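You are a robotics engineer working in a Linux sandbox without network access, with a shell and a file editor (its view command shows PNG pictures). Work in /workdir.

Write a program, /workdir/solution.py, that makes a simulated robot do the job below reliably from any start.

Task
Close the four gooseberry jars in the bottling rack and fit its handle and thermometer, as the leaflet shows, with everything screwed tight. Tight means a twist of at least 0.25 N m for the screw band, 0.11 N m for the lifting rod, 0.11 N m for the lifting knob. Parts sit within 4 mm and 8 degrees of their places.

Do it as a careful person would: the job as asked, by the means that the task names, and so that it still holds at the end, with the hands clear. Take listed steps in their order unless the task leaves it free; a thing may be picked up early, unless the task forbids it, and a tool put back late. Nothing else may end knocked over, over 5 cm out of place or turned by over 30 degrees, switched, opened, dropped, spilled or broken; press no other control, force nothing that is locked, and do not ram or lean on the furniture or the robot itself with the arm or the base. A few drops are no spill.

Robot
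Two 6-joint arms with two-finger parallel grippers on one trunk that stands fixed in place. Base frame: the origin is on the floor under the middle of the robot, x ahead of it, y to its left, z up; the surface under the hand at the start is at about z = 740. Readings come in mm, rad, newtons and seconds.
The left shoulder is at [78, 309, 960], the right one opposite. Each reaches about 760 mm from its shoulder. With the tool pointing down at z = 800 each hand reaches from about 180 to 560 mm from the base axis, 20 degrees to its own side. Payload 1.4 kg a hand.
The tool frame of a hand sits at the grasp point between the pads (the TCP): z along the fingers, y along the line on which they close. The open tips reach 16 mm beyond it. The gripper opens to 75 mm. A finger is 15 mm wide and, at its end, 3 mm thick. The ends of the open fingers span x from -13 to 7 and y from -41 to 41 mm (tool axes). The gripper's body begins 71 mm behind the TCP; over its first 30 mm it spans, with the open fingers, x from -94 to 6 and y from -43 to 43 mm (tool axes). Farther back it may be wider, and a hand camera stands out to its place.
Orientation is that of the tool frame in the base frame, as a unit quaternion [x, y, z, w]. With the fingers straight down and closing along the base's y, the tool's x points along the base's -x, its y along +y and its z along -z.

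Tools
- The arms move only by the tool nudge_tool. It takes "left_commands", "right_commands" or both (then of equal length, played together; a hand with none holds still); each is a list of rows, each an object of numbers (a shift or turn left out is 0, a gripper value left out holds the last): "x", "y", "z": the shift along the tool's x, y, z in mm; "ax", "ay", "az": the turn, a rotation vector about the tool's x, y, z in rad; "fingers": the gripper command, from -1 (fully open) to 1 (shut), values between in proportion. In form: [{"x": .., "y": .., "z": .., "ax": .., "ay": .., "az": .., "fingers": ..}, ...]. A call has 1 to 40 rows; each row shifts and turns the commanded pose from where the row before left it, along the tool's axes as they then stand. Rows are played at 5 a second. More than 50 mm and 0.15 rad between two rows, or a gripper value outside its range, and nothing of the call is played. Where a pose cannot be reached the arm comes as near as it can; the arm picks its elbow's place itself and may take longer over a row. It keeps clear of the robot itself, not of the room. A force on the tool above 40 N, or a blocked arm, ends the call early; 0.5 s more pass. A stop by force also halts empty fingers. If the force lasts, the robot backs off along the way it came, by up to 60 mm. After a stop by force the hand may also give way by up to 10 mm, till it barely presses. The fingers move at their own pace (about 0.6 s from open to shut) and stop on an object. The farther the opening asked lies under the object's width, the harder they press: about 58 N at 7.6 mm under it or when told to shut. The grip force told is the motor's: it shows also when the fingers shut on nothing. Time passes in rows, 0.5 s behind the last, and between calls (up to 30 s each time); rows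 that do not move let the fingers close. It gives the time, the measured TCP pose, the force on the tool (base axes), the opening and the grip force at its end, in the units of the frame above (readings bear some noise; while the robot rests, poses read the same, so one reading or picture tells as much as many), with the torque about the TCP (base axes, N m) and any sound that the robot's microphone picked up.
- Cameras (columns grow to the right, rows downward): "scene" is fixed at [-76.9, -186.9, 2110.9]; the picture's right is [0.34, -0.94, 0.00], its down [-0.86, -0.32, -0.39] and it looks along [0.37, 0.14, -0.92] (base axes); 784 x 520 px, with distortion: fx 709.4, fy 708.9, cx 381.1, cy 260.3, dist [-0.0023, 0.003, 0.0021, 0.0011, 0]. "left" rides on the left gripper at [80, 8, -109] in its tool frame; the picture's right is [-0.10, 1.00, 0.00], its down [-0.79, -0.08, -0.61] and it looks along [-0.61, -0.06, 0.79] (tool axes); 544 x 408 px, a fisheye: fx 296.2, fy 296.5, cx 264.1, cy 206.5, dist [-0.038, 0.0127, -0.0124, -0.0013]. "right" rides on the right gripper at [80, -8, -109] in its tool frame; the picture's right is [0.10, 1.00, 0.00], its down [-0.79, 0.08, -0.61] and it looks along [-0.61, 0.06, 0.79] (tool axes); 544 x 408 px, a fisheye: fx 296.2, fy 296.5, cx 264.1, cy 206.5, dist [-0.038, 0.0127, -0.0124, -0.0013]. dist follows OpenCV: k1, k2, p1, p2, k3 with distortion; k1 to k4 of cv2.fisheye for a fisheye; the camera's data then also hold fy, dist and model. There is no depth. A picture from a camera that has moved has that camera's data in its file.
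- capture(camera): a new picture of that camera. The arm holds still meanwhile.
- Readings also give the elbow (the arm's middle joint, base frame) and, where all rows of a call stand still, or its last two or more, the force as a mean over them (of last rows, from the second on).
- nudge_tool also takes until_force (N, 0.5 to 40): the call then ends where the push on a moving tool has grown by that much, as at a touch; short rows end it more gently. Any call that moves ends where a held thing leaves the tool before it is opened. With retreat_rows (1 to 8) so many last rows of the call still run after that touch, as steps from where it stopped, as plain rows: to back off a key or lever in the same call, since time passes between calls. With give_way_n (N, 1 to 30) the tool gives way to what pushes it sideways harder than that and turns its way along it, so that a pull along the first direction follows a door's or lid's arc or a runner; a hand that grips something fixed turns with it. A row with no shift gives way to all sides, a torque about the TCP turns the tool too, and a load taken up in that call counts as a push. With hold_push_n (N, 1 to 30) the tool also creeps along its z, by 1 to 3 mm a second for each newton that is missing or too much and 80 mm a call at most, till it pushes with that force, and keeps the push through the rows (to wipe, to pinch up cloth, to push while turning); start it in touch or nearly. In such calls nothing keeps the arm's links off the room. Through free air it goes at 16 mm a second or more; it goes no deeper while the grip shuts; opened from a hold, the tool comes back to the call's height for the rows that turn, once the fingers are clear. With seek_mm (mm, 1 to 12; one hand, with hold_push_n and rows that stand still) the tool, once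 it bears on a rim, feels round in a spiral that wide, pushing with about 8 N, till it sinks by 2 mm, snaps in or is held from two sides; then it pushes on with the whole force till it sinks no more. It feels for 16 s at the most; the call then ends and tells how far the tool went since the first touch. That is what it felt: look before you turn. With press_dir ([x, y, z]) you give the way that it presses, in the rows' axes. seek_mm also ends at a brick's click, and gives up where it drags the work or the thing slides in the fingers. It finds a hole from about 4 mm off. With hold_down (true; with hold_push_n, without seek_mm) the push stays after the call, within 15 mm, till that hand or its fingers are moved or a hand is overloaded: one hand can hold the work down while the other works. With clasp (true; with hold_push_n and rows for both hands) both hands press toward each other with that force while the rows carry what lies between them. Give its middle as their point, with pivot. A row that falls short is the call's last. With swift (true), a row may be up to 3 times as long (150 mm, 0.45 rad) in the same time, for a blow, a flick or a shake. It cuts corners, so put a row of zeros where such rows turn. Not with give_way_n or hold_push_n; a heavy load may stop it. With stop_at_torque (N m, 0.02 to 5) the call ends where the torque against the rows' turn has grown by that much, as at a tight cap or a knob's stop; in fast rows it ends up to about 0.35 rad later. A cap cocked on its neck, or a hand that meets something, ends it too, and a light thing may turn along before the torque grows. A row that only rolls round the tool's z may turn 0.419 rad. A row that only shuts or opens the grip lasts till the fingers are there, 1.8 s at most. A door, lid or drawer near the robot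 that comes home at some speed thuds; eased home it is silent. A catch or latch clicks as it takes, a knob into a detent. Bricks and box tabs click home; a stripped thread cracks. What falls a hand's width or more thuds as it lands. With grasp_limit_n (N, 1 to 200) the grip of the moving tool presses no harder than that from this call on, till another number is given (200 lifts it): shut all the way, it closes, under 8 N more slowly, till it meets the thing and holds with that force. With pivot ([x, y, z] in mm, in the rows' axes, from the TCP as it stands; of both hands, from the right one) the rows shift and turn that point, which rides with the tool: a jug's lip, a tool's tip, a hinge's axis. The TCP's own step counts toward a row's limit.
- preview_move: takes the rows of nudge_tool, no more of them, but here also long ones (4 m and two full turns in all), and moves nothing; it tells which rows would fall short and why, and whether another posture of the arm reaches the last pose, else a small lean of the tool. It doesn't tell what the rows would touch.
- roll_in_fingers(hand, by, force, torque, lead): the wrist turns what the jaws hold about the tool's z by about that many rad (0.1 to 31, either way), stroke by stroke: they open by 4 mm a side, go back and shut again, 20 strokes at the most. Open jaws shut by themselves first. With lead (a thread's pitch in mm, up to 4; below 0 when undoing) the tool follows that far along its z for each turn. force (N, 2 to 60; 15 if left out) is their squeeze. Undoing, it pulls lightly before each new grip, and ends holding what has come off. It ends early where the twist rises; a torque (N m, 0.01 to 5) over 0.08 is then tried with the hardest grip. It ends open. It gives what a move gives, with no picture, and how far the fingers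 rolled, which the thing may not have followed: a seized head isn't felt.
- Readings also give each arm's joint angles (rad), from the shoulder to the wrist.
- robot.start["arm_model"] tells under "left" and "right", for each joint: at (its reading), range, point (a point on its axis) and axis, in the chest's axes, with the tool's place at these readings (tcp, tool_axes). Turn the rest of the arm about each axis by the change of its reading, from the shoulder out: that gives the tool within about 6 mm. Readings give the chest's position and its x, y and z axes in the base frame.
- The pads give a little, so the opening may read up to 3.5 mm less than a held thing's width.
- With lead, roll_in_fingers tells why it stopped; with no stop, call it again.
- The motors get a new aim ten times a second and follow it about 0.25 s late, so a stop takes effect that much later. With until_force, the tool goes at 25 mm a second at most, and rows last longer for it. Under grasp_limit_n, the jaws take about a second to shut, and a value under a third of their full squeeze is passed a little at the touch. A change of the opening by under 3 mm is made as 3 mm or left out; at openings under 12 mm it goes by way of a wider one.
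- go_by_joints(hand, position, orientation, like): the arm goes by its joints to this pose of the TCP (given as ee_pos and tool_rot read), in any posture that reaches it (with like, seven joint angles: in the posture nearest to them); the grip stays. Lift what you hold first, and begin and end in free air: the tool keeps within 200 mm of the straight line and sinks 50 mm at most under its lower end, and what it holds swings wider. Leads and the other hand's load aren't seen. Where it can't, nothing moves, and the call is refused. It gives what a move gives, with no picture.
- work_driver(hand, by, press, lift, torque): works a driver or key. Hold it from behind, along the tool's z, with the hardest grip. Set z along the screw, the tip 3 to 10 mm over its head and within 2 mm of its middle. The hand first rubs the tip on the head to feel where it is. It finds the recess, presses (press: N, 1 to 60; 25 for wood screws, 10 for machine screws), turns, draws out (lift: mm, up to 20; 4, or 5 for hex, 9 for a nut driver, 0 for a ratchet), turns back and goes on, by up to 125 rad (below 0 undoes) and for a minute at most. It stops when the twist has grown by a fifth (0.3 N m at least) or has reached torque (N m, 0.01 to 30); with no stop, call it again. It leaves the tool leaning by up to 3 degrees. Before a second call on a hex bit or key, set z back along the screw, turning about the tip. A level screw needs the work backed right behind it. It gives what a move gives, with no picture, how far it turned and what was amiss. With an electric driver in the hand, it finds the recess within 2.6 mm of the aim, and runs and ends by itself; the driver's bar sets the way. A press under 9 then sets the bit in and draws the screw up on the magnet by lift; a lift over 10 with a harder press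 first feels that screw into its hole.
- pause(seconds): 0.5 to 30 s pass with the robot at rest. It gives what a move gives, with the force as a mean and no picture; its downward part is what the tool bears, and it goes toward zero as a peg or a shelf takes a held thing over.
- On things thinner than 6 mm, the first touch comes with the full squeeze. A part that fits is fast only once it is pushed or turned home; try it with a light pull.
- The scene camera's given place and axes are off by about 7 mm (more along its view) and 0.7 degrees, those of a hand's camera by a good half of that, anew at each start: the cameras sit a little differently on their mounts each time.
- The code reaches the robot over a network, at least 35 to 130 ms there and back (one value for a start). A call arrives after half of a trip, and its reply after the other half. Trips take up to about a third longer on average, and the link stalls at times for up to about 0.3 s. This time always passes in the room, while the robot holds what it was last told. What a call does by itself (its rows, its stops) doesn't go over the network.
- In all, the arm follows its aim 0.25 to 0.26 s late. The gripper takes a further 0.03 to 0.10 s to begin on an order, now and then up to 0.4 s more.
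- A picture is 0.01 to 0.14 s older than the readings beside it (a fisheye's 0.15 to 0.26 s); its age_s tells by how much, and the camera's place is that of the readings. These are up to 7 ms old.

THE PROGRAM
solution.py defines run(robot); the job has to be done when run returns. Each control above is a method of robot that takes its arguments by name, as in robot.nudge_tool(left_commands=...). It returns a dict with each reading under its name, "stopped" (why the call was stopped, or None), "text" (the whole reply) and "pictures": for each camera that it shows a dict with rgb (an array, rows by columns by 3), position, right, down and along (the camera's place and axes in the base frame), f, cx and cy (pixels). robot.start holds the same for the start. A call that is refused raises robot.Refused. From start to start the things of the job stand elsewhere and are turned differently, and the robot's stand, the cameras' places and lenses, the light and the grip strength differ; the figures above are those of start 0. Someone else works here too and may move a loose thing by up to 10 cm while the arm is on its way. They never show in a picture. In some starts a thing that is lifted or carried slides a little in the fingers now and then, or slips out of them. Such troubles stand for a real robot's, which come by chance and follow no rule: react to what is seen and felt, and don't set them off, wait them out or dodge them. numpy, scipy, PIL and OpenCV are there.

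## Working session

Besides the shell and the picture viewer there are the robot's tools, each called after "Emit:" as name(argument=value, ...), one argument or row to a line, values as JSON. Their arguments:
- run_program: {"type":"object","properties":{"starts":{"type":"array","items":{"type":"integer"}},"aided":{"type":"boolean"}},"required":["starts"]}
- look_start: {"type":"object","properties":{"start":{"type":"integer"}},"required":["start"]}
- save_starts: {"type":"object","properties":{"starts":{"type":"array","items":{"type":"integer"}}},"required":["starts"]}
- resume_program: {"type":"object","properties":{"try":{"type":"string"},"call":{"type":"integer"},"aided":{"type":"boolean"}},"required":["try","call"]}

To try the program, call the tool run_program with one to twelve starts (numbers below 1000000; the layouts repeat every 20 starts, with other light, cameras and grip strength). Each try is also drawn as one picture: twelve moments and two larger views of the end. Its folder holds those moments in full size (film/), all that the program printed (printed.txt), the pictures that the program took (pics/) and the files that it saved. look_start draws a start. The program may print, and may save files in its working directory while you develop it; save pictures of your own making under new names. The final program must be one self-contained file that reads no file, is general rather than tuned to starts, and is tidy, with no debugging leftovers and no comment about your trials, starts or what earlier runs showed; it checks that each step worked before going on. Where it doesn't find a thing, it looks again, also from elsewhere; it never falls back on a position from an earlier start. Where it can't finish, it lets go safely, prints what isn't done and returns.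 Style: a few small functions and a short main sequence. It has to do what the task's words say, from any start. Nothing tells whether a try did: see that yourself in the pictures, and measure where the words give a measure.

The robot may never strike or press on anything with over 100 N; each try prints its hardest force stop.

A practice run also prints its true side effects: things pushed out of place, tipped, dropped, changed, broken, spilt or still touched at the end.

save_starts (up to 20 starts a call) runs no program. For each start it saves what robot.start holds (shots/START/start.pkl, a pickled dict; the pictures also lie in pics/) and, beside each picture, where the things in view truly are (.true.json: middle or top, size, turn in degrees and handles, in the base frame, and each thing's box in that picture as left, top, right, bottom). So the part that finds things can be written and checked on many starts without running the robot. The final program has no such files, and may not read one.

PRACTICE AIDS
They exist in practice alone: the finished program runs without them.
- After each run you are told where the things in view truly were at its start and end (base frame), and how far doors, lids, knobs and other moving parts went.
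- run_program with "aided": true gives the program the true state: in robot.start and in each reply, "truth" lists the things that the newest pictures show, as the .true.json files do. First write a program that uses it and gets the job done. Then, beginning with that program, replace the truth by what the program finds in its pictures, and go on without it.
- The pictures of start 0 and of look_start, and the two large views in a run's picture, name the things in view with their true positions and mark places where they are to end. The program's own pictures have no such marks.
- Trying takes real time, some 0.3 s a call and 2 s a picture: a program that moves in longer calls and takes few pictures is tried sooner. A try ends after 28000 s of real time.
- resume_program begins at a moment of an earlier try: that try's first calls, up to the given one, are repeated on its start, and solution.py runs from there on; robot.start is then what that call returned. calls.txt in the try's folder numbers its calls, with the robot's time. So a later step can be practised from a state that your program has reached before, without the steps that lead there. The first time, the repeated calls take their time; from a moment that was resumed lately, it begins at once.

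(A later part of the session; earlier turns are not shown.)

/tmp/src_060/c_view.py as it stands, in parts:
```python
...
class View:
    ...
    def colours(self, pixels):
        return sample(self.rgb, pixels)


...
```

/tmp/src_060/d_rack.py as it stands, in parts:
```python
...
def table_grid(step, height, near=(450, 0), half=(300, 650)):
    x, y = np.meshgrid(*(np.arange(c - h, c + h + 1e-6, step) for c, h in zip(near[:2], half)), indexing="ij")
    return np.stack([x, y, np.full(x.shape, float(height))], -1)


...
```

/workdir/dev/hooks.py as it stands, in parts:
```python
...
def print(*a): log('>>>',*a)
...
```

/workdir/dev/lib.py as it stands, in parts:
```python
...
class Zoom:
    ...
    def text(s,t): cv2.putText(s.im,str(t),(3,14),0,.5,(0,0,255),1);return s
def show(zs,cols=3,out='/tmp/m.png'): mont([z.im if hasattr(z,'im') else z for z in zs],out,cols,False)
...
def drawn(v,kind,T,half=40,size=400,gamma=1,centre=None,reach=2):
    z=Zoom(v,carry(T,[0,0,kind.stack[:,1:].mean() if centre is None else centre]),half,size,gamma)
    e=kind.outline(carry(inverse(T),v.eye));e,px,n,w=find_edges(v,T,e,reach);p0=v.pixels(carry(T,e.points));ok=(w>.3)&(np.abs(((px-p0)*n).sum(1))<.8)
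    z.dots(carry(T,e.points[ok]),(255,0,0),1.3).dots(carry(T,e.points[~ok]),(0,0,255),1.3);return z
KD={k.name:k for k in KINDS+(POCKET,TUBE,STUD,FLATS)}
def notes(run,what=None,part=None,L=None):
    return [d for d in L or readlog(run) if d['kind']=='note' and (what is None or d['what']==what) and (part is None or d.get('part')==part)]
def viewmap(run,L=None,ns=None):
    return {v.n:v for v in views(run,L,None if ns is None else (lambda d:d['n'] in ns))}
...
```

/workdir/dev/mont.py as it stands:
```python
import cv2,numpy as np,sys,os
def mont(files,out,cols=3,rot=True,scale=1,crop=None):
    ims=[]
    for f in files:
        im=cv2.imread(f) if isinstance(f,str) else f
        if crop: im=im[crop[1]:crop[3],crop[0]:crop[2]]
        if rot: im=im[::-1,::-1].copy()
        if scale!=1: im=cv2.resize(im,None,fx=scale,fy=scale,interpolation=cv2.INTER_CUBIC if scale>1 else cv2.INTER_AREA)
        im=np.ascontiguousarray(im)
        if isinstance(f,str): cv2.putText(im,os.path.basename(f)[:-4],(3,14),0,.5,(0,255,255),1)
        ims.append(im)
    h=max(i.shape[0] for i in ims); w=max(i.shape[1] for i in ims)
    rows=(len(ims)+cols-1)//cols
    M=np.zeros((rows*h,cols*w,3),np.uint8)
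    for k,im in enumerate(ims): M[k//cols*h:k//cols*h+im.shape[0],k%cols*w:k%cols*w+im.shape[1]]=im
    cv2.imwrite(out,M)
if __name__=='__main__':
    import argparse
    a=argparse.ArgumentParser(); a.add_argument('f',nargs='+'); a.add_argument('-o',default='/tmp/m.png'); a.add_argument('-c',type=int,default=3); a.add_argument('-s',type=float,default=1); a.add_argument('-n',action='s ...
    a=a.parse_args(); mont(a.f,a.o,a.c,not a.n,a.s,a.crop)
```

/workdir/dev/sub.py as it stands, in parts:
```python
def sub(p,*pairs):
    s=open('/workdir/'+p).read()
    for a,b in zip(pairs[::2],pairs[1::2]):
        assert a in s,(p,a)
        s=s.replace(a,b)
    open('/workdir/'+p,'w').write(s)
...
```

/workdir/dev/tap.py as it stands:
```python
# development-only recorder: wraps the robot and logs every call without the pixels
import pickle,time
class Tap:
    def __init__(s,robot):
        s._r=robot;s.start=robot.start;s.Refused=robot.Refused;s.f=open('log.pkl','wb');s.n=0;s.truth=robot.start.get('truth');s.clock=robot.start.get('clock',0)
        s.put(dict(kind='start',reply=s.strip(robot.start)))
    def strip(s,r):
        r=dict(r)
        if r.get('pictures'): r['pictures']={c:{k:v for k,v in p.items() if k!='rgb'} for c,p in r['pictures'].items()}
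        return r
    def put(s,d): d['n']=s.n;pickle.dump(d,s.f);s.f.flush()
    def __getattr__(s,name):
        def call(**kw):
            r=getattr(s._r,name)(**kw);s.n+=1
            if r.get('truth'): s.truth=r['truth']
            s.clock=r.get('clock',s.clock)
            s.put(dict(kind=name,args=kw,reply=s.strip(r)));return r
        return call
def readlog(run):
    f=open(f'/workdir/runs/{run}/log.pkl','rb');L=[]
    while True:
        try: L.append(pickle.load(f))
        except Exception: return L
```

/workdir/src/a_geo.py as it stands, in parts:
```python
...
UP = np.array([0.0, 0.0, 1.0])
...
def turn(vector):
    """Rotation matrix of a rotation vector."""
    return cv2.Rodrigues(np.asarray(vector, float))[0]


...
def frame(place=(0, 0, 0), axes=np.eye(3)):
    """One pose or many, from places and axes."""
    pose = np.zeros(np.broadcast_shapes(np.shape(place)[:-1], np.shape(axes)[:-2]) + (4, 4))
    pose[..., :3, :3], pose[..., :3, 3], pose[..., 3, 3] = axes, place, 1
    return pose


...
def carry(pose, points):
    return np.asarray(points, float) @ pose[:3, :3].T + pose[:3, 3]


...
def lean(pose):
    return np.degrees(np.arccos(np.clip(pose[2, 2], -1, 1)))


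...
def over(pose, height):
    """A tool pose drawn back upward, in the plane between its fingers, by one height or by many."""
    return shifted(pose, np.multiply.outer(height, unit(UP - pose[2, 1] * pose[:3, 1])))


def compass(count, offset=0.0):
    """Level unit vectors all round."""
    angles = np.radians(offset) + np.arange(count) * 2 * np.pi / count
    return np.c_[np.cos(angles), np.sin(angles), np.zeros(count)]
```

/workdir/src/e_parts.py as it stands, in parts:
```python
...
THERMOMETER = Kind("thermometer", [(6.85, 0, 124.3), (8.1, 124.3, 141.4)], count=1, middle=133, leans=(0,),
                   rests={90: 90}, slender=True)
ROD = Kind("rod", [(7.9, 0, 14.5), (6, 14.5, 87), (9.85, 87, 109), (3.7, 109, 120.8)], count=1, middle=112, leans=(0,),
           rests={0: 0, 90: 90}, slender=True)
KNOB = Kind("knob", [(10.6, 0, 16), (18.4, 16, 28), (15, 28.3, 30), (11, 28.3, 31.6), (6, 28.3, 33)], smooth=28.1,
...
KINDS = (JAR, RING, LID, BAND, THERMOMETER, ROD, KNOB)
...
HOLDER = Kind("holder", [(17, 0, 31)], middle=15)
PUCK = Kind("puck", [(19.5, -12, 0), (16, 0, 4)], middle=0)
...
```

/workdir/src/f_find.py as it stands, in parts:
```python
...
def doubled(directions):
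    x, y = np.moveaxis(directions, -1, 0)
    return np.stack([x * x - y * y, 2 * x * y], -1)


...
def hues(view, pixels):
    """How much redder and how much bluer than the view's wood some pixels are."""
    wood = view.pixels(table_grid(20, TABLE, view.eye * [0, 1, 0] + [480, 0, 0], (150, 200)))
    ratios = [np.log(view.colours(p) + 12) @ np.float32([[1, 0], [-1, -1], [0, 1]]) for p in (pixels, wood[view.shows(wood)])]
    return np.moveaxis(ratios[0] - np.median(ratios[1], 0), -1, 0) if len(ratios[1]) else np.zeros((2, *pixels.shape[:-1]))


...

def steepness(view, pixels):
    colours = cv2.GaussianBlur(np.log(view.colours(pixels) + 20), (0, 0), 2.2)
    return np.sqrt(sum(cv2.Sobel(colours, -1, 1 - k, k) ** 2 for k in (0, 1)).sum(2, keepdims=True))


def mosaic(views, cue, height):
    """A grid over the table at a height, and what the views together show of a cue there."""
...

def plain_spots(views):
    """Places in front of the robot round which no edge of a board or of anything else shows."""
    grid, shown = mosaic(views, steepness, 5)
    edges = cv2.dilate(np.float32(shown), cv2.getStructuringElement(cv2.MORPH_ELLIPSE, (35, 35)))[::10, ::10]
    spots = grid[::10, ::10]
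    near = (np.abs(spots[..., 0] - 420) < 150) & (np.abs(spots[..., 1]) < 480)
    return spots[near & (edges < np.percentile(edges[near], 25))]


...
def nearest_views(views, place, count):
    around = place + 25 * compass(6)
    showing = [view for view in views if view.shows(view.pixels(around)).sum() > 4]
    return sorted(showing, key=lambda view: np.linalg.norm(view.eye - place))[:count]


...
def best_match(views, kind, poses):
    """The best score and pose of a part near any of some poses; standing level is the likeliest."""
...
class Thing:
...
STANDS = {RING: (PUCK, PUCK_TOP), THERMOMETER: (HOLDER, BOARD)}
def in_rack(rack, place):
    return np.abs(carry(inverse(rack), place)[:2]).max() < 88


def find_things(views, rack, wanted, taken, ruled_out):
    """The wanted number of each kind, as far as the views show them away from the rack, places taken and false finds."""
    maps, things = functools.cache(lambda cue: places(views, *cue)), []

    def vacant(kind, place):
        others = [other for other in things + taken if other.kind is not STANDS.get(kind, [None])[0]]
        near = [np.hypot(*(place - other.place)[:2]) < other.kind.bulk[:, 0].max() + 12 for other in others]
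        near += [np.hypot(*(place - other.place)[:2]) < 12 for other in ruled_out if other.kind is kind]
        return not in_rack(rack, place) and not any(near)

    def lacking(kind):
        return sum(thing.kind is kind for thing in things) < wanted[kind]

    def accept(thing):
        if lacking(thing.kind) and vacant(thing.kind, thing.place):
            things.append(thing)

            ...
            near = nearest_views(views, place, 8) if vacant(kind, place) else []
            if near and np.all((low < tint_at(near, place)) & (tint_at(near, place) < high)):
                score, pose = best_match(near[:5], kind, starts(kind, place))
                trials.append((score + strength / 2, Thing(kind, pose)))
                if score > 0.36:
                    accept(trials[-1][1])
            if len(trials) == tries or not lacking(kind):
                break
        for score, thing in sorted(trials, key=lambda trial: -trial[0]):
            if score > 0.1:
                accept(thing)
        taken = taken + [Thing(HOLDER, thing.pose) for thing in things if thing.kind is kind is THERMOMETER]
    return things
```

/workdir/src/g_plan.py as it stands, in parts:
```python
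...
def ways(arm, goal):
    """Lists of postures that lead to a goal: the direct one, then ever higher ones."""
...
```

Emit:
run_program(
  starts=[20,22,23,24,25,26,29,31],
  aided=true,
)

```text
start 20: the program ran to its end; ended at 262 s after 136 calls; force stops 0; side effects: none; picture: runs/062_start20/film.png
truly, at the start (base frame, mm): bottling rack middle [437.0, -76.0, 765.0], turned -94.0 degrees; gooseberry jar middle [324.0, -470.0, 776.0], turned 68.0 degrees; rubber ring middle [285.0, 85.0, 764.0], turned -90.0 degrees; glass lid middle [255.0, 27.0, 752.0], turned 80.0 degrees; gooseberry jar middle [611.0, -277.0, 776.0], turned 149.0 degrees; rubber ring middle [360.0, 85.0, 764.0], turned -90.0 degrees; glass lid middle [360.0, 160.0, 761.0], turned -90.0 degrees; gooseberry jar middle [527.0, -476.0, 776.0], turned 65.0 degrees; rubber ring middle [435.0, 85.0, 764.0], turned -90.0 degrees; glass lid middle [435.0, 160.0, 761.0], turned -90.0 degrees; gooseberry jar middle [249.0, -190.0, 776.0], turned -98.0 degrees; rubber ring middle [510.0, 85.0, 764.0], turned -90.0 degrees; glass lid middle [380.0, 293.0, 752.0], turned -110.0 degrees; bottling thermometer middle [510.0, 235.0, 821.0], turned -90.0 degrees; screw band middle [257.0, -346.0, 760.0], turned -45.0 degrees; screw band middle [360.0, -383.0, 760.0], turned -90.0 degrees
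truly, at the end (base frame, mm): bottling rack middle [437.0, -76.0, 765.0], turned -94.0 degrees; gooseberry jar middle [324.0, -470.0, 776.0], turned 68.0 degrees; rubber ring middle [285.0, 85.0, 764.0], turned -90.0 degrees; glass lid middle [255.0, 27.0, 752.0], turned 80.0 degrees; gooseberry jar middle [611.0, -277.0, 776.0], turned 149.0 degrees; rubber ring middle [360.0, 85.0, 764.0], turned -90.0 degrees; glass lid middle [360.0, 160.0, 761.0], turned -90.0 degrees; gooseberry jar middle [527.0, -476.0, 776.0], turned 65.0 degrees; rubber ring middle [435.0, 85.0, 764.0], turned -90.0 degrees; glass lid middle [435.0, 160.0, 761.0], turned -90.0 degrees; gooseberry jar middle [249.0, -190.0, 776.0], turned -98.0 degrees; rubber ring middle [510.0, 85.0, 764.0], turned -90.0 degrees; glass lid middle [380.0, 293.0, 752.0], turned -110.0 degrees; bottling thermometer middle [502.0, 142.0, 821.0], turned -86.0 degrees; screw band middle [257.0, -346.0, 760.0], turned -45.0 degrees; screw band middle [360.0, -383.0, 760.0], turned -90.0 degrees

start 22: the program ran to its end; ended at 254 s after 136 calls; force stops 0; side effects: none; picture: runs/062_start22/film.png
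truly, at the start (base frame, mm): bottling rack middle [492.0, -180.0, 765.0], turned -99.0 degrees; gooseberry jar middle [388.0, -350.0, 786.0], turned -111.0 degrees; rubber ring middle [385.0, -15.0, 764.0], turned -90.0 degrees; glass lid middle [512.0, 145.0, 761.0], turned 94.0 degrees; gooseberry jar middle [370.0, -576.0, 776.0], turned -171.0 degrees; rubber ring middle [460.0, -15.0, 764.0], turned -90.0 degrees; glass lid middle [460.0, 60.0, 761.0], turned -90.0 degrees; gooseberry jar middle [594.0, -266.0, 766.0], turned -89.0 degrees; rubber ring middle [535.0, -15.0, 764.0], turned -90.0 degrees; glass lid middle [535.0, 60.0, 761.0], turned -90.0 degrees; gooseberry jar middle [569.0, -549.0, 776.0], turned 118.0 degrees; rubber ring middle [610.0, -15.0, 764.0], turned -90.0 degrees; glass lid middle [532.0, 222.0, 751.0], turned 162.0 degrees; bottling thermometer middle [610.0, 135.0, 821.0], turned -90.0 degrees; screw band middle [385.0, -480.0, 760.0], turned -87.0 degrees; screw band middle [465.0, -476.0, 760.0], turned -87.0 degrees
truly, at the end (base frame, mm): bottling rack middle [492.0, -180.0, 765.0], turned -99.0 degrees; gooseberry jar middle [388.0, -350.0, 786.0], turned -111.0 degrees; rubber ring middle [385.0, -15.0, 764.0], turned -90.0 degrees; glass lid middle [512.0, 145.0, 761.0], turned 94.0 degrees; gooseberry jar middle [370.0, -576.0, 776.0], turned -171.0 degrees; rubber ring middle [460.0, -18.0, 769.0], turned -91.0 degrees; glass lid middle [457.0, 32.0, 761.0], turned 113.0 degrees; gooseberry jar middle [594.0, -266.0, 766.0], turned -89.0 degrees; rubber ring middle [535.0, -15.0, 764.0], turned -90.0 degrees; glass lid middle [535.0, 60.0, 761.0], turned -90.0 degrees; gooseberry jar middle [569.0, -549.0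, 776.0], turned 118.0 degrees; rubber ring middle [610.0, -15.0, 764.0], turned -90.0 degrees; glass lid middle [532.0, 222.0, 751.0], turned 162.0 degrees; bottling thermometer middle [596.0, 69.0, 821.0], turned -91.0 degrees; screw band middle [385.0, -480.0, 760.0], turned -87.0 degrees; screw band middle [465.0, -476.0, 760.0], turned -87.0 degrees

start 23: the program ran to its end; ended at 255 s after 133 calls; force stops 0; side effects: none; picture: runs/062_start23/film.png
truly, at the start (base frame, mm): bottling rack middle [470.0, -125.0, 765.0], turned -92.0 degrees; gooseberry jar middle [302.0, -300.0, 786.0], turned 66.0 degrees; rubber ring middle [335.0, 35.0, 764.0], turned -90.0 degrees; glass lid middle [598.0, 103.0, 761.0], turned 141.0 degrees; gooseberry jar middle [310.0, -195.0, 776.0], turned -134.0 degrees; rubber ring middle [410.0, 35.0, 764.0], turned -90.0 degrees; glass lid middle [410.0, 110.0, 761.0], turned -90.0 degrees; gooseberry jar middle [299.0, -416.0, 786.0], turned -8.0 degrees; rubber ring middle [485.0, 35.0, 764.0], turned -90.0 degrees; glass lid middle [485.0, 110.0, 761.0], turned -90.0 degrees; gooseberry jar middle [316.0, -523.0, 776.0], turned -48.0 degrees; rubber ring middle [560.0, 35.0, 764.0], turned -90.0 degrees; glass lid middle [548.0, 244.0, 754.0], turned -95.0 degrees; bottling thermometer middle [560.0, 185.0, 821.0], turned -90.0 degrees; screw band middle [389.0, -355.0, 760.0], turned -147.0 degrees; screw band middle [410.0, -433.0, 760.0], turned -90.0 degrees
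truly, at the end (base frame, mm): bottling rack middle [470.0, -125.0, 765.0], turned -92.0 degrees; gooseberry jar middle [302.0, -300.0, 786.0], turned 66.0 degrees; rubber ring middle [335.0, 35.0, 764.0], turned -90.0 degrees; glass lid middle [598.0, 103.0, 761.0], turned 141.0 degrees; gooseberry jar middle [310.0, -195.0, 776.0], turned -134.0 degrees; rubber ring middle [415.0, 39.0, 765.0], turned -87.0 degrees; glass lid middle [410.0, 110.0, 761.0], turned -90.0 degrees; gooseberry jar middle [299.0, -416.0, 786.0], turned -8.0 degrees; rubber ring middle [485.0, 34.0, 764.0], turned -92.0 degrees; glass lid middle [433.0, 197.0, 766.0], turned 67.0 degrees; gooseberry jar middle [316.0, -523.0, 776.0], turned -48.0 degrees; rubber ring middle [560.0, 35.0, 764.0], turned -90.0 degrees; glass lid middle [547.0, 245.0, 754.0], turned -95.0 degrees; bottling thermometer middle [477.0, 33.0, 774.0], turned -66.0 degrees; screw band middle [389.0, -355.0, 760.0], turned -147.0 degrees; screw band middle [410.0, -433.0, 760.0], turned -90.0 degrees

start 24: the program ran to its end; ended at 252 s after 139 calls; force stops 0; side effects: none; picture: runs/062_start24/film.png
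truly, at the start (base frame, mm): bottling rack middle [410.0, 50.0, 765.0], turned -90.0 degrees; gooseberry jar middle [439.0, -321.0, 776.0], turned -50.0 degrees; rubber ring middle [285.0, 235.0, 764.0], turned -90.0 degrees; glass lid middle [255.0, 94.0, 751.0], turned 39.0 degrees; gooseberry jar middle [616.0, -123.0, 776.0], turned -180.0 degrees; rubber ring middle [360.0, 235.0, 764.0], turned -90.0 degrees; glass lid middle [360.0, 310.0, 761.0], turned -90.0 degrees; gooseberry jar middle [316.0, -339.0, 776.0], turned -113.0 degrees; rubber ring middle [435.0, 235.0, 764.0], turned -90.0 degrees; glass lid middle [435.0, 310.0, 761.0], turned -90.0 degrees; gooseberry jar middle [552.0, 40.0, 776.0], turned -106.0 degrees; rubber ring middle [510.0, 235.0, 764.0], turned -90.0 degrees; glass lid middle [546.0, 456.0, 751.0], turned 119.0 degrees; bottling thermometer middle [510.0, 385.0, 821.0], turned -90.0 degrees; screw band middle [263.0, -27.0, 750.0], turned -57.0 degrees; screw band middle [355.0, -251.0, 760.0], turned -83.0 degrees
truly, at the end (base frame, mm): bottling rack middle [410.0, 50.0, 765.0], turned -90.0 degrees; gooseberry jar middle [439.0, -321.0, 776.0], turned -50.0 degrees; rubber ring middle [285.0, 235.0, 764.0], turned -90.0 degrees; glass lid middle [255.0, 94.0, 751.0], turned 39.0 degrees; gooseberry jar middle [616.0, -123.0, 776.0], turned -180.0 degrees; rubber ring middle [360.0, 235.0, 764.0], turned -90.0 degrees; glass lid middle [360.0, 310.0, 761.0], turned -90.0 degrees; gooseberry jar middle [316.0, -339.0, 776.0], turned -113.0 degrees; rubber ring middle [438.0, 238.0, 766.0], turned -90.0 degrees; glass lid middle [435.0, 310.0, 761.0], turned -90.0 degrees; gooseberry jar middle [552.0, 40.0, 776.0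], turned -106.0 degrees; rubber ring middle [511.0, 234.0, 764.0], turned -92.0 degrees; glass lid middle [546.0, 456.0, 751.0], turned 119.0 degrees; bottling thermometer middle [497.0, 291.0, 821.0], turned -90.0 degrees; screw band middle [263.0, -27.0, 750.0], turned -57.0 degrees; screw band middle [355.0, -251.0, 760.0], turned -83.0 degrees

start 25: the program ran to its end; ended at 264 s after 138 calls; force stops 0; side effects: none; picture: runs/062_start25/film.png
truly, at the start (base frame, mm): bottling rack middle [461.0, -135.0, 765.0], turned -88.0 degrees; gooseberry jar middle [330.0, -337.0, 786.0], turned -82.0 degrees; rubber ring middle [335.0, 35.0, 764.0], turned -90.0 degrees; glass lid middle [512.0, 253.0, 751.0], turned 22.0 degrees; gooseberry jar middle [305.0, -124.0, 776.0], turned -68.0 degrees; rubber ring middle [410.0, 35.0, 764.0], turned -90.0 degrees; glass lid middle [410.0, 110.0, 761.0], turned -90.0 degrees; gooseberry jar middle [514.0, -294.0, 786.0], turned 71.0 degrees; rubber ring middle [485.0, 35.0, 764.0], turned -90.0 degrees; glass lid middle [485.0, 110.0, 761.0], turned -90.0 degrees; gooseberry jar middle [648.0, -309.0, 776.0], turned -10.0 degrees; rubber ring middle [560.0, 35.0, 764.0], turned -90.0 degrees; glass lid middle [603.0, -35.0, 751.0], turned -167.0 degrees; bottling thermometer middle [560.0, 185.0, 821.0], turned -90.0 degrees; screw band middle [329.0, -514.0, 750.0], turned 116.0 degrees; screw band middle [410.0, -433.0, 760.0], turned -90.0 degrees
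truly, at the end (base frame, mm): bottling rack middle [461.0, -135.0, 765.0], turned -88.0 degrees; gooseberry jar middle [330.0, -337.0, 786.0], turned -82.0 degrees; rubber ring middle [335.0, 35.0, 764.0], turned -90.0 degrees; glass lid middle [512.0, 253.0, 751.0], turned 22.0 degrees; gooseberry jar middle [305.0, -124.0, 776.0], turned -68.0 degrees; rubber ring middle [410.0, 35.0, 764.0], turned -90.0 degrees; glass lid middle [414.0, 138.0, 761.0], turned 62.0 degrees; gooseberry jar middle [514.0, -294.0, 786.0], turned 71.0 degrees; rubber ring middle [485.0, 35.0, 764.0], turned -90.0 degrees; glass lid middle [485.0, 110.0, 761.0], turned -90.0 degrees; gooseberry jar middle [648.0, -309.0, 776.0], turned -10.0 degrees; rubber ring middle [560.0, 35.0, 764.0], turned -90.0 degrees; glass lid middle [603.0, -35.0, 751.0], turned -167.0 degrees; bottling thermometer middle [545.0, 153.0, 821.0], turned -89.0 degrees; screw band middle [329.0, -514.0, 750.0], turned 116.0 degrees; screw band middle [410.0, -433.0, 760.0], turned -90.0 degrees

start 26: the program ran to its end; ended at 262 s after 134 calls; force stops 0; side effects: none; picture: runs/062_start26/film.png
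truly, at the start (base frame, mm): bottling rack middle [476.0, 139.0, 765.0], turned -97.0 degrees; gooseberry jar middle [304.0, 224.0, 776.0], turned -103.0 degrees; rubber ring middle [335.0, 335.0, 764.0], turned -90.0 degrees; glass lid middle [350.0, 477.0, 761.0], turned 23.0 degrees; gooseberry jar middle [380.0, -225.0, 776.0], turned -105.0 degrees; rubber ring middle [410.0, 335.0, 764.0], turned -90.0 degrees; glass lid middle [410.0, 410.0, 761.0], turned -90.0 degrees; gooseberry jar middle [514.0, -20.0, 786.0], turned -34.0 degrees; rubber ring middle [485.0, 335.0, 764.0], turned -90.0 degrees; glass lid middle [485.0, 410.0, 761.0], turned -90.0 degrees; gooseberry jar middle [580.0, -223.0, 776.0], turned -125.0 degrees; rubber ring middle [560.0, 335.0, 764.0], turned -90.0 degrees; glass lid middle [489.0, 525.0, 761.0], turned 140.0 degrees; bottling thermometer middle [560.0, 485.0, 821.0], turned -90.0 degrees; screw band middle [330.0, -133.0, 760.0], turned -90.0 degrees; screw band middle [410.0, -133.0, 760.0], turned -90.0 degrees
truly, at the end (base frame, mm): bottling rack middle [476.0, 139.0, 765.0], turned -97.0 degrees; gooseberry jar middle [304.0, 224.0, 776.0], turned -103.0 degrees; rubber ring middle [335.0, 335.0, 764.0], turned -90.0 degrees; glass lid middle [350.0, 477.0, 761.0], turned 23.0 degrees; gooseberry jar middle [380.0, -225.0, 776.0], turned -105.0 degrees; rubber ring middle [410.0, 335.0, 764.0], turned -90.0 degrees; glass lid middle [410.0, 410.0, 761.0], turned -90.0 degrees; gooseberry jar middle [514.0, -20.0, 786.0], turned -34.0 degrees; rubber ring middle [485.0, 335.0, 764.0], turned -90.0 degrees; glass lid middle [485.0, 410.0, 761.0], turned -90.0 degrees; gooseberry jar middle [580.0, -223.0,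 776.0], turned -125.0 degrees; rubber ring middle [560.0, 335.0, 764.0], turned -90.0 degrees; glass lid middle [489.0, 525.0, 761.0], turned 140.0 degrees; bottling thermometer middle [551.0, 406.0, 821.0], turned -89.0 degrees; screw band middle [330.0, -133.0, 760.0], turned -90.0 degrees; screw band middle [410.0, -133.0, 760.0], turned -90.0 degrees

start 29: the program ran to its end; ended at 247 s after 137 calls; force stops 0; side effects: none; picture: runs/062_start29/film.png
truly, at the start (base frame, mm): bottling rack middle [440.0, 59.0, 765.0], turned -103.0 degrees; gooseberry jar middle [494.0, -106.0, 786.0], turned 134.0 degrees; rubber ring middle [335.0, 235.0, 764.0], turned -90.0 degrees; glass lid middle [313.0, 443.0, 755.0], turned -100.0 degrees; gooseberry jar middle [605.0, -59.0, 776.0], turned -102.0 degrees; rubber ring middle [410.0, 235.0, 764.0], turned -90.0 degrees; glass lid middle [410.0, 310.0, 761.0], turned -90.0 degrees; gooseberry jar middle [624.0, -149.0, 782.0], turned -136.0 degrees; rubber ring middle [485.0, 235.0, 764.0], turned -90.0 degrees; glass lid middle [485.0, 310.0, 761.0], turned -90.0 degrees; gooseberry jar middle [499.0, -314.0, 780.0], turned 121.0 degrees; rubber ring middle [560.0, 235.0, 764.0], turned -90.0 degrees; glass lid middle [544.0, 481.0, 751.0], turned 104.0 degrees; bottling thermometer middle [560.0, 385.0, 821.0], turned -90.0 degrees; screw band middle [315.0, -247.0, 760.0], turned 148.0 degrees; screw band middle [410.0, -233.0, 760.0], turned -90.0 degrees
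truly, at the end (base frame, mm): bottling rack middle [440.0, 59.0, 765.0], turned -103.0 degrees; gooseberry jar middle [494.0, -106.0, 786.0], turned 134.0 degrees; rubber ring middle [335.0, 235.0, 764.0], turned -90.0 degrees; glass lid middle [313.0, 443.0, 755.0], turned -101.0 degrees; gooseberry jar middle [605.0, -59.0, 776.0], turned -102.0 degrees; rubber ring middle [410.0, 235.0, 764.0], turned -90.0 degrees; glass lid middle [410.0, 310.0, 761.0], turned -90.0 degrees; gooseberry jar middle [624.0, -149.0, 782.0], turned -136.0 degrees; rubber ring middle [485.0, 235.0, 764.0], turned -90.0 degrees; glass lid middle [485.0, 310.0, 761.0], turned -90.0 degrees; gooseberry jar middle [499.0, -314.0, 780.0], turned 121.0 degrees; rubber ring middle [560.0, 235.0, 764.0], turned -90.0 degrees; bottling thermometer middle [543.0, 270.0, 821.0], turned -91.0 degrees; screw band middle [315.0, -247.0, 760.0], turned 148.0 degrees; screw band middle [410.0, -233.0, 760.0], turned -90.0 degrees; screw band middle [490.0, -233.0, 760.0], turned -90.0 degrees

start 31: the program ran to its end; ended at 266 s after 136 calls; force stops 0; side effects: none; picture: runs/062_start31/film.png
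truly, at the start (base frame, mm): bottling rack middle [516.0, -75.0, 765.0], turned -84.0 degrees; gooseberry jar middle [664.0, -138.0, 776.0], turned 0.0 degrees; rubber ring middle [391.0, 108.0, 764.0], turned -84.0 degrees; glass lid middle [395.0, 329.0, 751.0], turned -74.0 degrees; gooseberry jar middle [349.0, -415.0, 786.0], turned 10.0 degrees; rubber ring middle [466.0, 117.0, 764.0], turned -84.0 degrees; glass lid middle [457.0, 191.0, 761.0], turned -84.0 degrees; gooseberry jar middle [391.0, -284.0, 786.0], turned 24.0 degrees; rubber ring middle [540.0, 125.0, 764.0], turned -84.0 degrees; glass lid middle [532.0, 200.0, 761.0], turned -84.0 degrees; gooseberry jar middle [353.0, -164.0, 776.0], turned -18.0 degrees; rubber ring middle [615.0, 134.0, 764.0], turned -84.0 degrees; glass lid middle [339.0, 221.0, 761.0], turned -84.0 degrees; bottling thermometer middle [598.0, 283.0, 821.0], turned -84.0 degrees; screw band middle [639.0, -458.0, 750.0], turned 16.0 degrees; screw band middle [457.0, -397.0, 760.0], turned -85.0 degrees
truly, at the end (base frame, mm): bottling rack middle [516.0, -75.0, 765.0], turned -84.0 degrees; gooseberry jar middle [664.0, -138.0, 776.0], turned 0.0 degrees; rubber ring middle [391.0, 108.0, 764.0], turned -84.0 degrees; glass lid middle [395.0, 329.0, 751.0], turned -74.0 degrees; gooseberry jar middle [349.0, -415.0, 786.0], turned 10.0 degrees; rubber ring middle [468.0, 111.0, 765.0], turned -85.0 degrees; glass lid middle [457.0, 191.0, 761.0], turned -84.0 degrees; gooseberry jar middle [391.0, -284.0, 786.0], turned 24.0 degrees; rubber ring middle [540.0, 125.0, 764.0], turned -84.0 degrees; glass lid middle [532.0, 200.0, 761.0], turned -84.0 degrees; gooseberry jar middle [353.0, -164.0, 776.0],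 turned -18.0 degrees; rubber ring middle [615.0, 134.0, 764.0], turned -84.0 degrees; glass lid middle [339.0, 221.0, 761.0], turned -84.0 degrees; bottling thermometer middle [651.0, 267.0, 756.0], turned 94.0 degrees; screw band middle [639.0, -458.0, 750.0], turned 16.0 degrees; screw band middle [457.0, -397.0, 760.0], turned -85.0 degrees
```

```bash
cd /workdir; cat > /tmp/a.py <<'E'
from lib import *
Z=[];D={}
for s in (20,22,23,24,25,26,29,31):
    run=f'062_start{s}';L=readlog(run);ns=notes(run,'survey',L=L)[0]['views'];V=list(viewmap(run,L,ns).values());st=notes(run,'state',L=L)[0]
    grid,im=mosaic(V,lambda v,p:v.colours(p),14);c=st['rack'][1,3];j=int((c+680+150)/2)
    im=np.uint8(im.clip(0,255))[::-1,j-130:j+130][:,::-1,::-1];im=cv2.resize(im,None,fx=1.5,fy=1.5);cv2.putText(im,str(s),(3,14),0,.5,(0,0,255));Z.append(im)
show(Z,4)
E
dev/py /tmp/a.py
```

```text
(no output)
```

View /tmp/m.png

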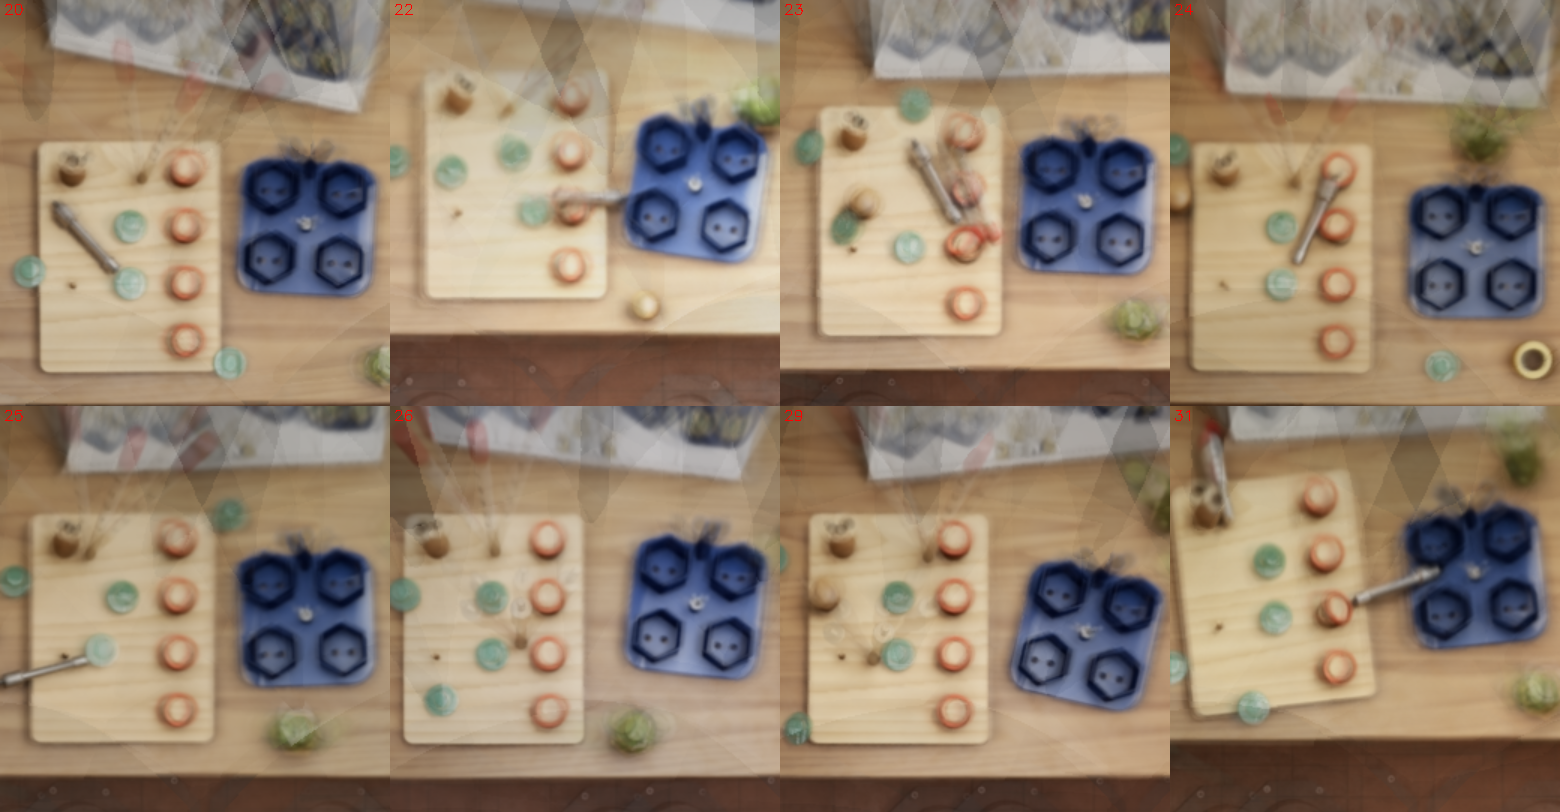

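```bash
cd /workdir; cat > /tmp/a.py <<'E'
from lib import *
np.set_printoptions(precision=1)
def greyness(view,pixels): return np.clip(hues(view,pixels)[1],0,0.3)[...,None]
def bars(views,mode):
    grid,grain_=mosaic(views,roundness,16);grey=mosaic(views,greyness,16)[1][...,0]
    around=table_grid(2,0,(0,0),(90,90));scores=[];ways=compass(36)[:18]
    for way in ways:
        side=np.cross(UP,way);along,across=np.abs(around@way),np.abs(around@side)
        band=(along<50)*(across<9);flank=(along<50)*(across>14)*(across<24);ends=(along>72)*(across<9)
        g=cv2.filter2D(grain_@doubled(side[1::-1]),-1,band/band.sum()-.5*flank/flank.sum()-.5*ends/ends.sum())
        band=(along<50)*(across<6)
        b=cv2.filter2D(grey,-1,band/band.sum())-np.maximum(*[cv2.filter2D(grey,-1,f/f.sum()) for f in(flank*(around@side>0),flank*(around@side<0))])
        scores.append([g,b,g+3*b][mode])
    score=np.max(scores,0);peaks=(score==maximum_filter(score,21))&(score>.01)
    return sorted(zip(score[peaks],grid[peaks],ways[np.argmax(scores,0)[peaks]]),key=lambda p:-p[0])[:5]
for s in (20,22,23,24,25,26,29,31):
    run=f'062_start{s}';L=readlog(run);ns=notes(run,'survey',L=L)[0]['views'];V=list(viewmap(run,L,ns).values())
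    for m in (0,1,2): print(s,m,' '.join(f'{a:.2f}({p[0]:.0f},{p[1]:.0f},{np.degrees(np.arctan2(w[1],w[0])):.0f})' for a,p,w in bars(V,m)))
E
dev/py /tmp/a.py
```

```text
20 0 0.62(308,288,0) 0.58(414,224,50) 0.56(432,-154,0) 0.55(474,292,0) 0.47(466,-160,10)
20 1 0.07(426,220,40) 0.05(464,652,10) 0.05(508,664,20) 0.05(622,-108,50) 0.04(550,580,30)
20 2 0.66(422,218,40) 0.52(474,290,0) 0.50(284,288,0) 0.50(308,286,0) 0.48(418,-74,80)
22 0 0.52(476,-260,170) 0.52(476,-14,80) 0.51(398,-148,70) 0.48(344,-462,100) 0.48(490,-96,0)
22 1 0.06(740,62,90) 0.05(490,616,10) 0.04(650,654,10) 0.04(604,644,10) 0.04(714,492,90)
22 2 0.56(478,-14,80) 0.49(468,-174,90) 0.48(546,-196,10) 0.47(438,-184,30) 0.43(482,-218,40)
23 0 0.59(462,-208,0) 0.54(480,74,30) 0.50(448,-124,90) 0.45(360,236,10) 0.44(464,-44,0)
23 1 0.07(496,72,30) 0.06(476,634,10) 0.05(740,-218,0) 0.05(472,14,30) 0.04(686,-232,90)
23 2 0.64(498,74,20) 0.51(446,-126,80) 0.49(460,-204,0) 0.48(684,-194,90) 0.45(718,-218,0)
24 0 0.70(458,256,160) 0.52(402,-40,0) 0.52(304,424,0) 0.51(404,132,0) 0.50(384,40,80)
24 1 0.11(454,250,160) 0.05(374,680,0) 0.04(690,-34,20) 0.04(362,318,90) 0.04(684,14,110)
24 2 0.93(444,256,150) 0.50(384,40,80) 0.49(402,-38,0) 0.48(428,46,80) 0.44(468,338,80)
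25 0 0.64(386,204,100) 0.62(454,-218,0) 0.51(438,-134,100) 0.50(452,234,170) 0.47(370,60,0)
25 1 0.07(384,228,100) 0.06(478,630,10) 0.04(586,658,20) 0.04(692,484,90) 0.04(710,-206,90)
25 2 0.79(388,206,100) 0.52(456,-216,0) 0.52(438,-134,100) 0.47(708,-162,90) 0.45(480,-130,80)
26 0 0.54(348,536,0) 0.54(472,228,0) 0.48(450,146,80) 0.46(368,320,0) 0.46(456,66,170)
26 1 0.05(690,112,90) 0.05(740,102,90) 0.03(602,112,160) 0.03(500,-166,0) 0.03(738,406,60)
26 2 0.52(450,144,80) 0.49(530,126,10) 0.46(472,224,0) 0.46(348,534,0) 0.45(692,148,80)
29 0 0.56(420,-20,170) 0.56(376,434,170) 0.54(348,436,10) 0.50(450,148,170) 0.50(348,94,70)
29 1 0.05(502,680,0) 0.05(436,680,0) 0.05(298,680,0) 0.04(620,680,0) 0.03(360,680,0)
29 2 0.50(376,434,170) 0.50(416,-14,170) 0.49(414,66,70) 0.49(348,436,10) 0.42(414,436,10)
31 0 0.61(494,46,110) 0.56(516,-154,0) 0.55(346,130,100) 0.55(380,310,0) 0.52(474,-162,20)
31 1 0.09(642,268,10) 0.07(488,70,110) 0.06(494,654,10) 0.05(534,664,20) 0.04(662,636,90)
31 2 0.74(496,46,110) 0.61(644,268,10) 0.55(346,130,100) 0.47(514,-152,0) 0.45(544,-422,160)
```

```bash
cd /workdir; cat > /tmp/a.py <<'E'
from sub import *
sub('src/f_find.py','''def steepness''','''def greyness(view, pixels):
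    return np.clip(hues(view, pixels)[1], 0, 0.3)[..., None]


def steepness''','''def plain_spots''','''def bars(views):
    """Places and directions of grey bars on the table, such as a lying rod makes, the plainest first."""
    (grid, edges), grey = mosaic(views, roundness, 16), mosaic(views, greyness, 16)[1][..., 0]
    around, ways, scores = table_grid(2, 0, (0, 0), (50, 50)), compass(36)[:18], []
    for way, aside in zip(ways, np.cross(UP, ways)):
        strips = [(np.abs(around @ way) < 50) * (np.abs(around @ aside - offset) < 6) for offset in (0, -19, 19)]
        shown = grey + edges @ doubled(aside[1::-1]) / 10
        middle, *flanks = (cv2.filter2D(shown, -1, strip / strip.sum()) for strip in strips)
        scores.append(middle - np.maximum(*flanks))
    score = np.max(scores, 0) * (np.abs(grid[..., 1]) < 620)
    peaks = (score == maximum_filter(score, 31)) & (score > 0.04)
    order = np.argsort(-score[peaks])[:5]
    return zip(score[peaks][order], grid[peaks][order], ways[np.argmax(scores, 0)[peaks][order]])


def plain_spots''','''def find_things''','''def find_fallen(views, kind):
    """Scores and guesses for a slender part that has fallen over."""
    for strength, place, way in bars(views):
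        poses = [frame(place + shift * axis, turn(np.cross(UP, axis) * np.pi / 2)) for axis in (way, -way) for shift in (-85, -60, -35)]
        score, pose = best_match(nearest_views(views, place, 4), kind, poses)
        yield score + strength, Thing(kind, pose)


def find_things''','''    def vacant(kind, place):
        others = [other for other in things + taken if other.kind is not STANDS.get(kind, [None])[0]]
        near = [np.hypot(*(place - other.place)[:2]) < other.kind.bulk[:, 0].max() + 12 for other in others]
        near += [np.hypot(*(place - other.place)[:2]) < 12 for other in ruled_out if other.kind is kind]
        return not in_rack(rack, place) and not any(near)
''','''    def untried(kind, place):
        return all(np.linalg.norm((place - other.place) * [1, 1, 0.25]) > 12 for other in ruled_out if other.kind is kind)

    def vacant(kind, place):
        others = [other for other in things + taken if other.kind is not STANDS.get(kind, [None])[0]]
        near = [np.hypot(*(place - other.place)[:2]) < other.kind.bulk[:, 0].max() + 12 for other in others]
        return untried(kind, place) and not in_rack(rack, place) and not any(near)
''','''        if lacking(thing.kind) and vacant(thing.kind, thing.place):
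''','''        if lacking(thing.kind) and (untried if thing.kind.slender and lean(thing.pose) > 35 else vacant)(thing.kind, thing.place):
''','''        for score, thing in sorted(trials''','''        if kind.slender and lacking(kind) and any(other.kind is kind for other in ruled_out):
            trials += find_fallen(views, kind)
        for score, thing in sorted(trials''')
sub('src/e_parts.py','rests={90: 90}, slender','rests={0: 0, 90: 90}, slender')
E
dev/py /tmp/a.py
cat > /tmp/a.py <<'E'
from lib import *
import lib
np.set_printoptions(precision=0)
Z=[];bm=lib.best_match;S=[]
def bm2(V,k,p):
    r=bm(V,k,p);S.append((k,r,V));return r
lib.best_match=bm2
KD.update(puck=PUCK,holder=HOLDER)
for s in (20,22,23,24,25,26,29,31):
    run=f'062_start{s}';L=readlog(run);ns=notes(run,'survey',L=L)[0]['views'];V=list(viewmap(run,L,ns).values());st=notes(run,'state',L=L)[0]
    taken=[Thing(KD[k],p) for k,p in st['loose']+st['fixed']];del S[:];t0=time.time()
    T=find_things(V,st['rack'],{k:int(k.slender) for k in KINDS},taken,[Thing(k,frame()) for k in(ROD,THERMOMETER)])
    print(s,round(time.time()-t0),[(t.kind.name[:3],t.place,round(lean(t.pose))) for t in T],' '.join(f'{k.name[0]}{"L" if lean(r[1])>35 else "S"}{r[0]:.2f}' for k,r,_ in S))
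    for t in T:
        v=nearest_views(V,carry(t.pose,60*UP),1)[0];Z.append(drawn(v,t.kind,t.pose,90,300,centre=65).text(f'{s} {t.kind.name}'))
show(Z,4)
E
dev/py /tmp/a.py
```

```text
20 7 [('the', array([503., 147., 883.]), 0), ('rod', array([459., 264., 757.]), 88)] tS0.46 rS0.00 rS0.00 rS0.00 rS0.09 rS0.00 rS0.00 rL0.28 rL0.13 rL0.02 rL0.15 rL0.09
22 6 [('the', array([597.,  65., 874.]), 0), ('rod', array([474., -84., 752.]), 99)] tS0.43 rS0.00 rS0.00 rS0.00 rS0.00 rS0.00 rS0.00 rL0.10 rL0.08 rL0.09 rL0.10 rL0.00
23 11 [('the', array([420.,   7., 773.]), 92), ('rod', array([543., 103., 756.]), 89)] tS0.00 tS0.00 tL0.29 tL0.11 tL0.07 tL0.10 tL0.36 rS0.00 rS0.00 rS0.00 rS0.00 rS0.00 rS0.00 rL0.27 rL0.09 rL0.06 rL0.07 rL0.17
24 6 [('the', array([495., 282., 884.]), 0), ('rod', array([387., 285., 743.]), 94)] tS0.37 rS0.00 rS0.00 rS0.03 rS0.00 rS0.00 rS0.00 rL0.22 rL0.14 rL0.14 rL0.17 rL0.09
25 7 [('the', array([545., 152., 881.]), 0), ('rod', array([374., 268., 746.]), 97)] tS0.45 rS0.00 rS0.00 rS0.00 rS0.00 rS0.00 rS0.00 rL0.21 rL0.12 rL0.00 rL0.17 rL0.15
26 1 [('the', array([546., 410., 885.]), 0), ('rod', array([426., 376., 864.]), 0)] tS0.44 rS0.36
29 7 [('the', array([539., 274., 883.]), 0), ('rod', array([651., 183., 754.]), 88)] tS0.40 rS0.00 rS0.00 rS0.00 rS0.00 rS0.00 rS0.00 rL0.17 rL0.16 rL0.11 rL0.08 rL0.12
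31 11 [('the', array([508., -34., 761.]), 86), ('rod', array([515., -18., 759.]), 88)] tS0.00 tS0.00 tL0.21 tL0.30 tL0.33 tL0.27 tL0.00 rS0.00 rS0.00 rS0.00 rS0.00 rS0.00 rS0.00 rL0.15 rL0.22 rL0.21 rL0.14 rL0.00
```

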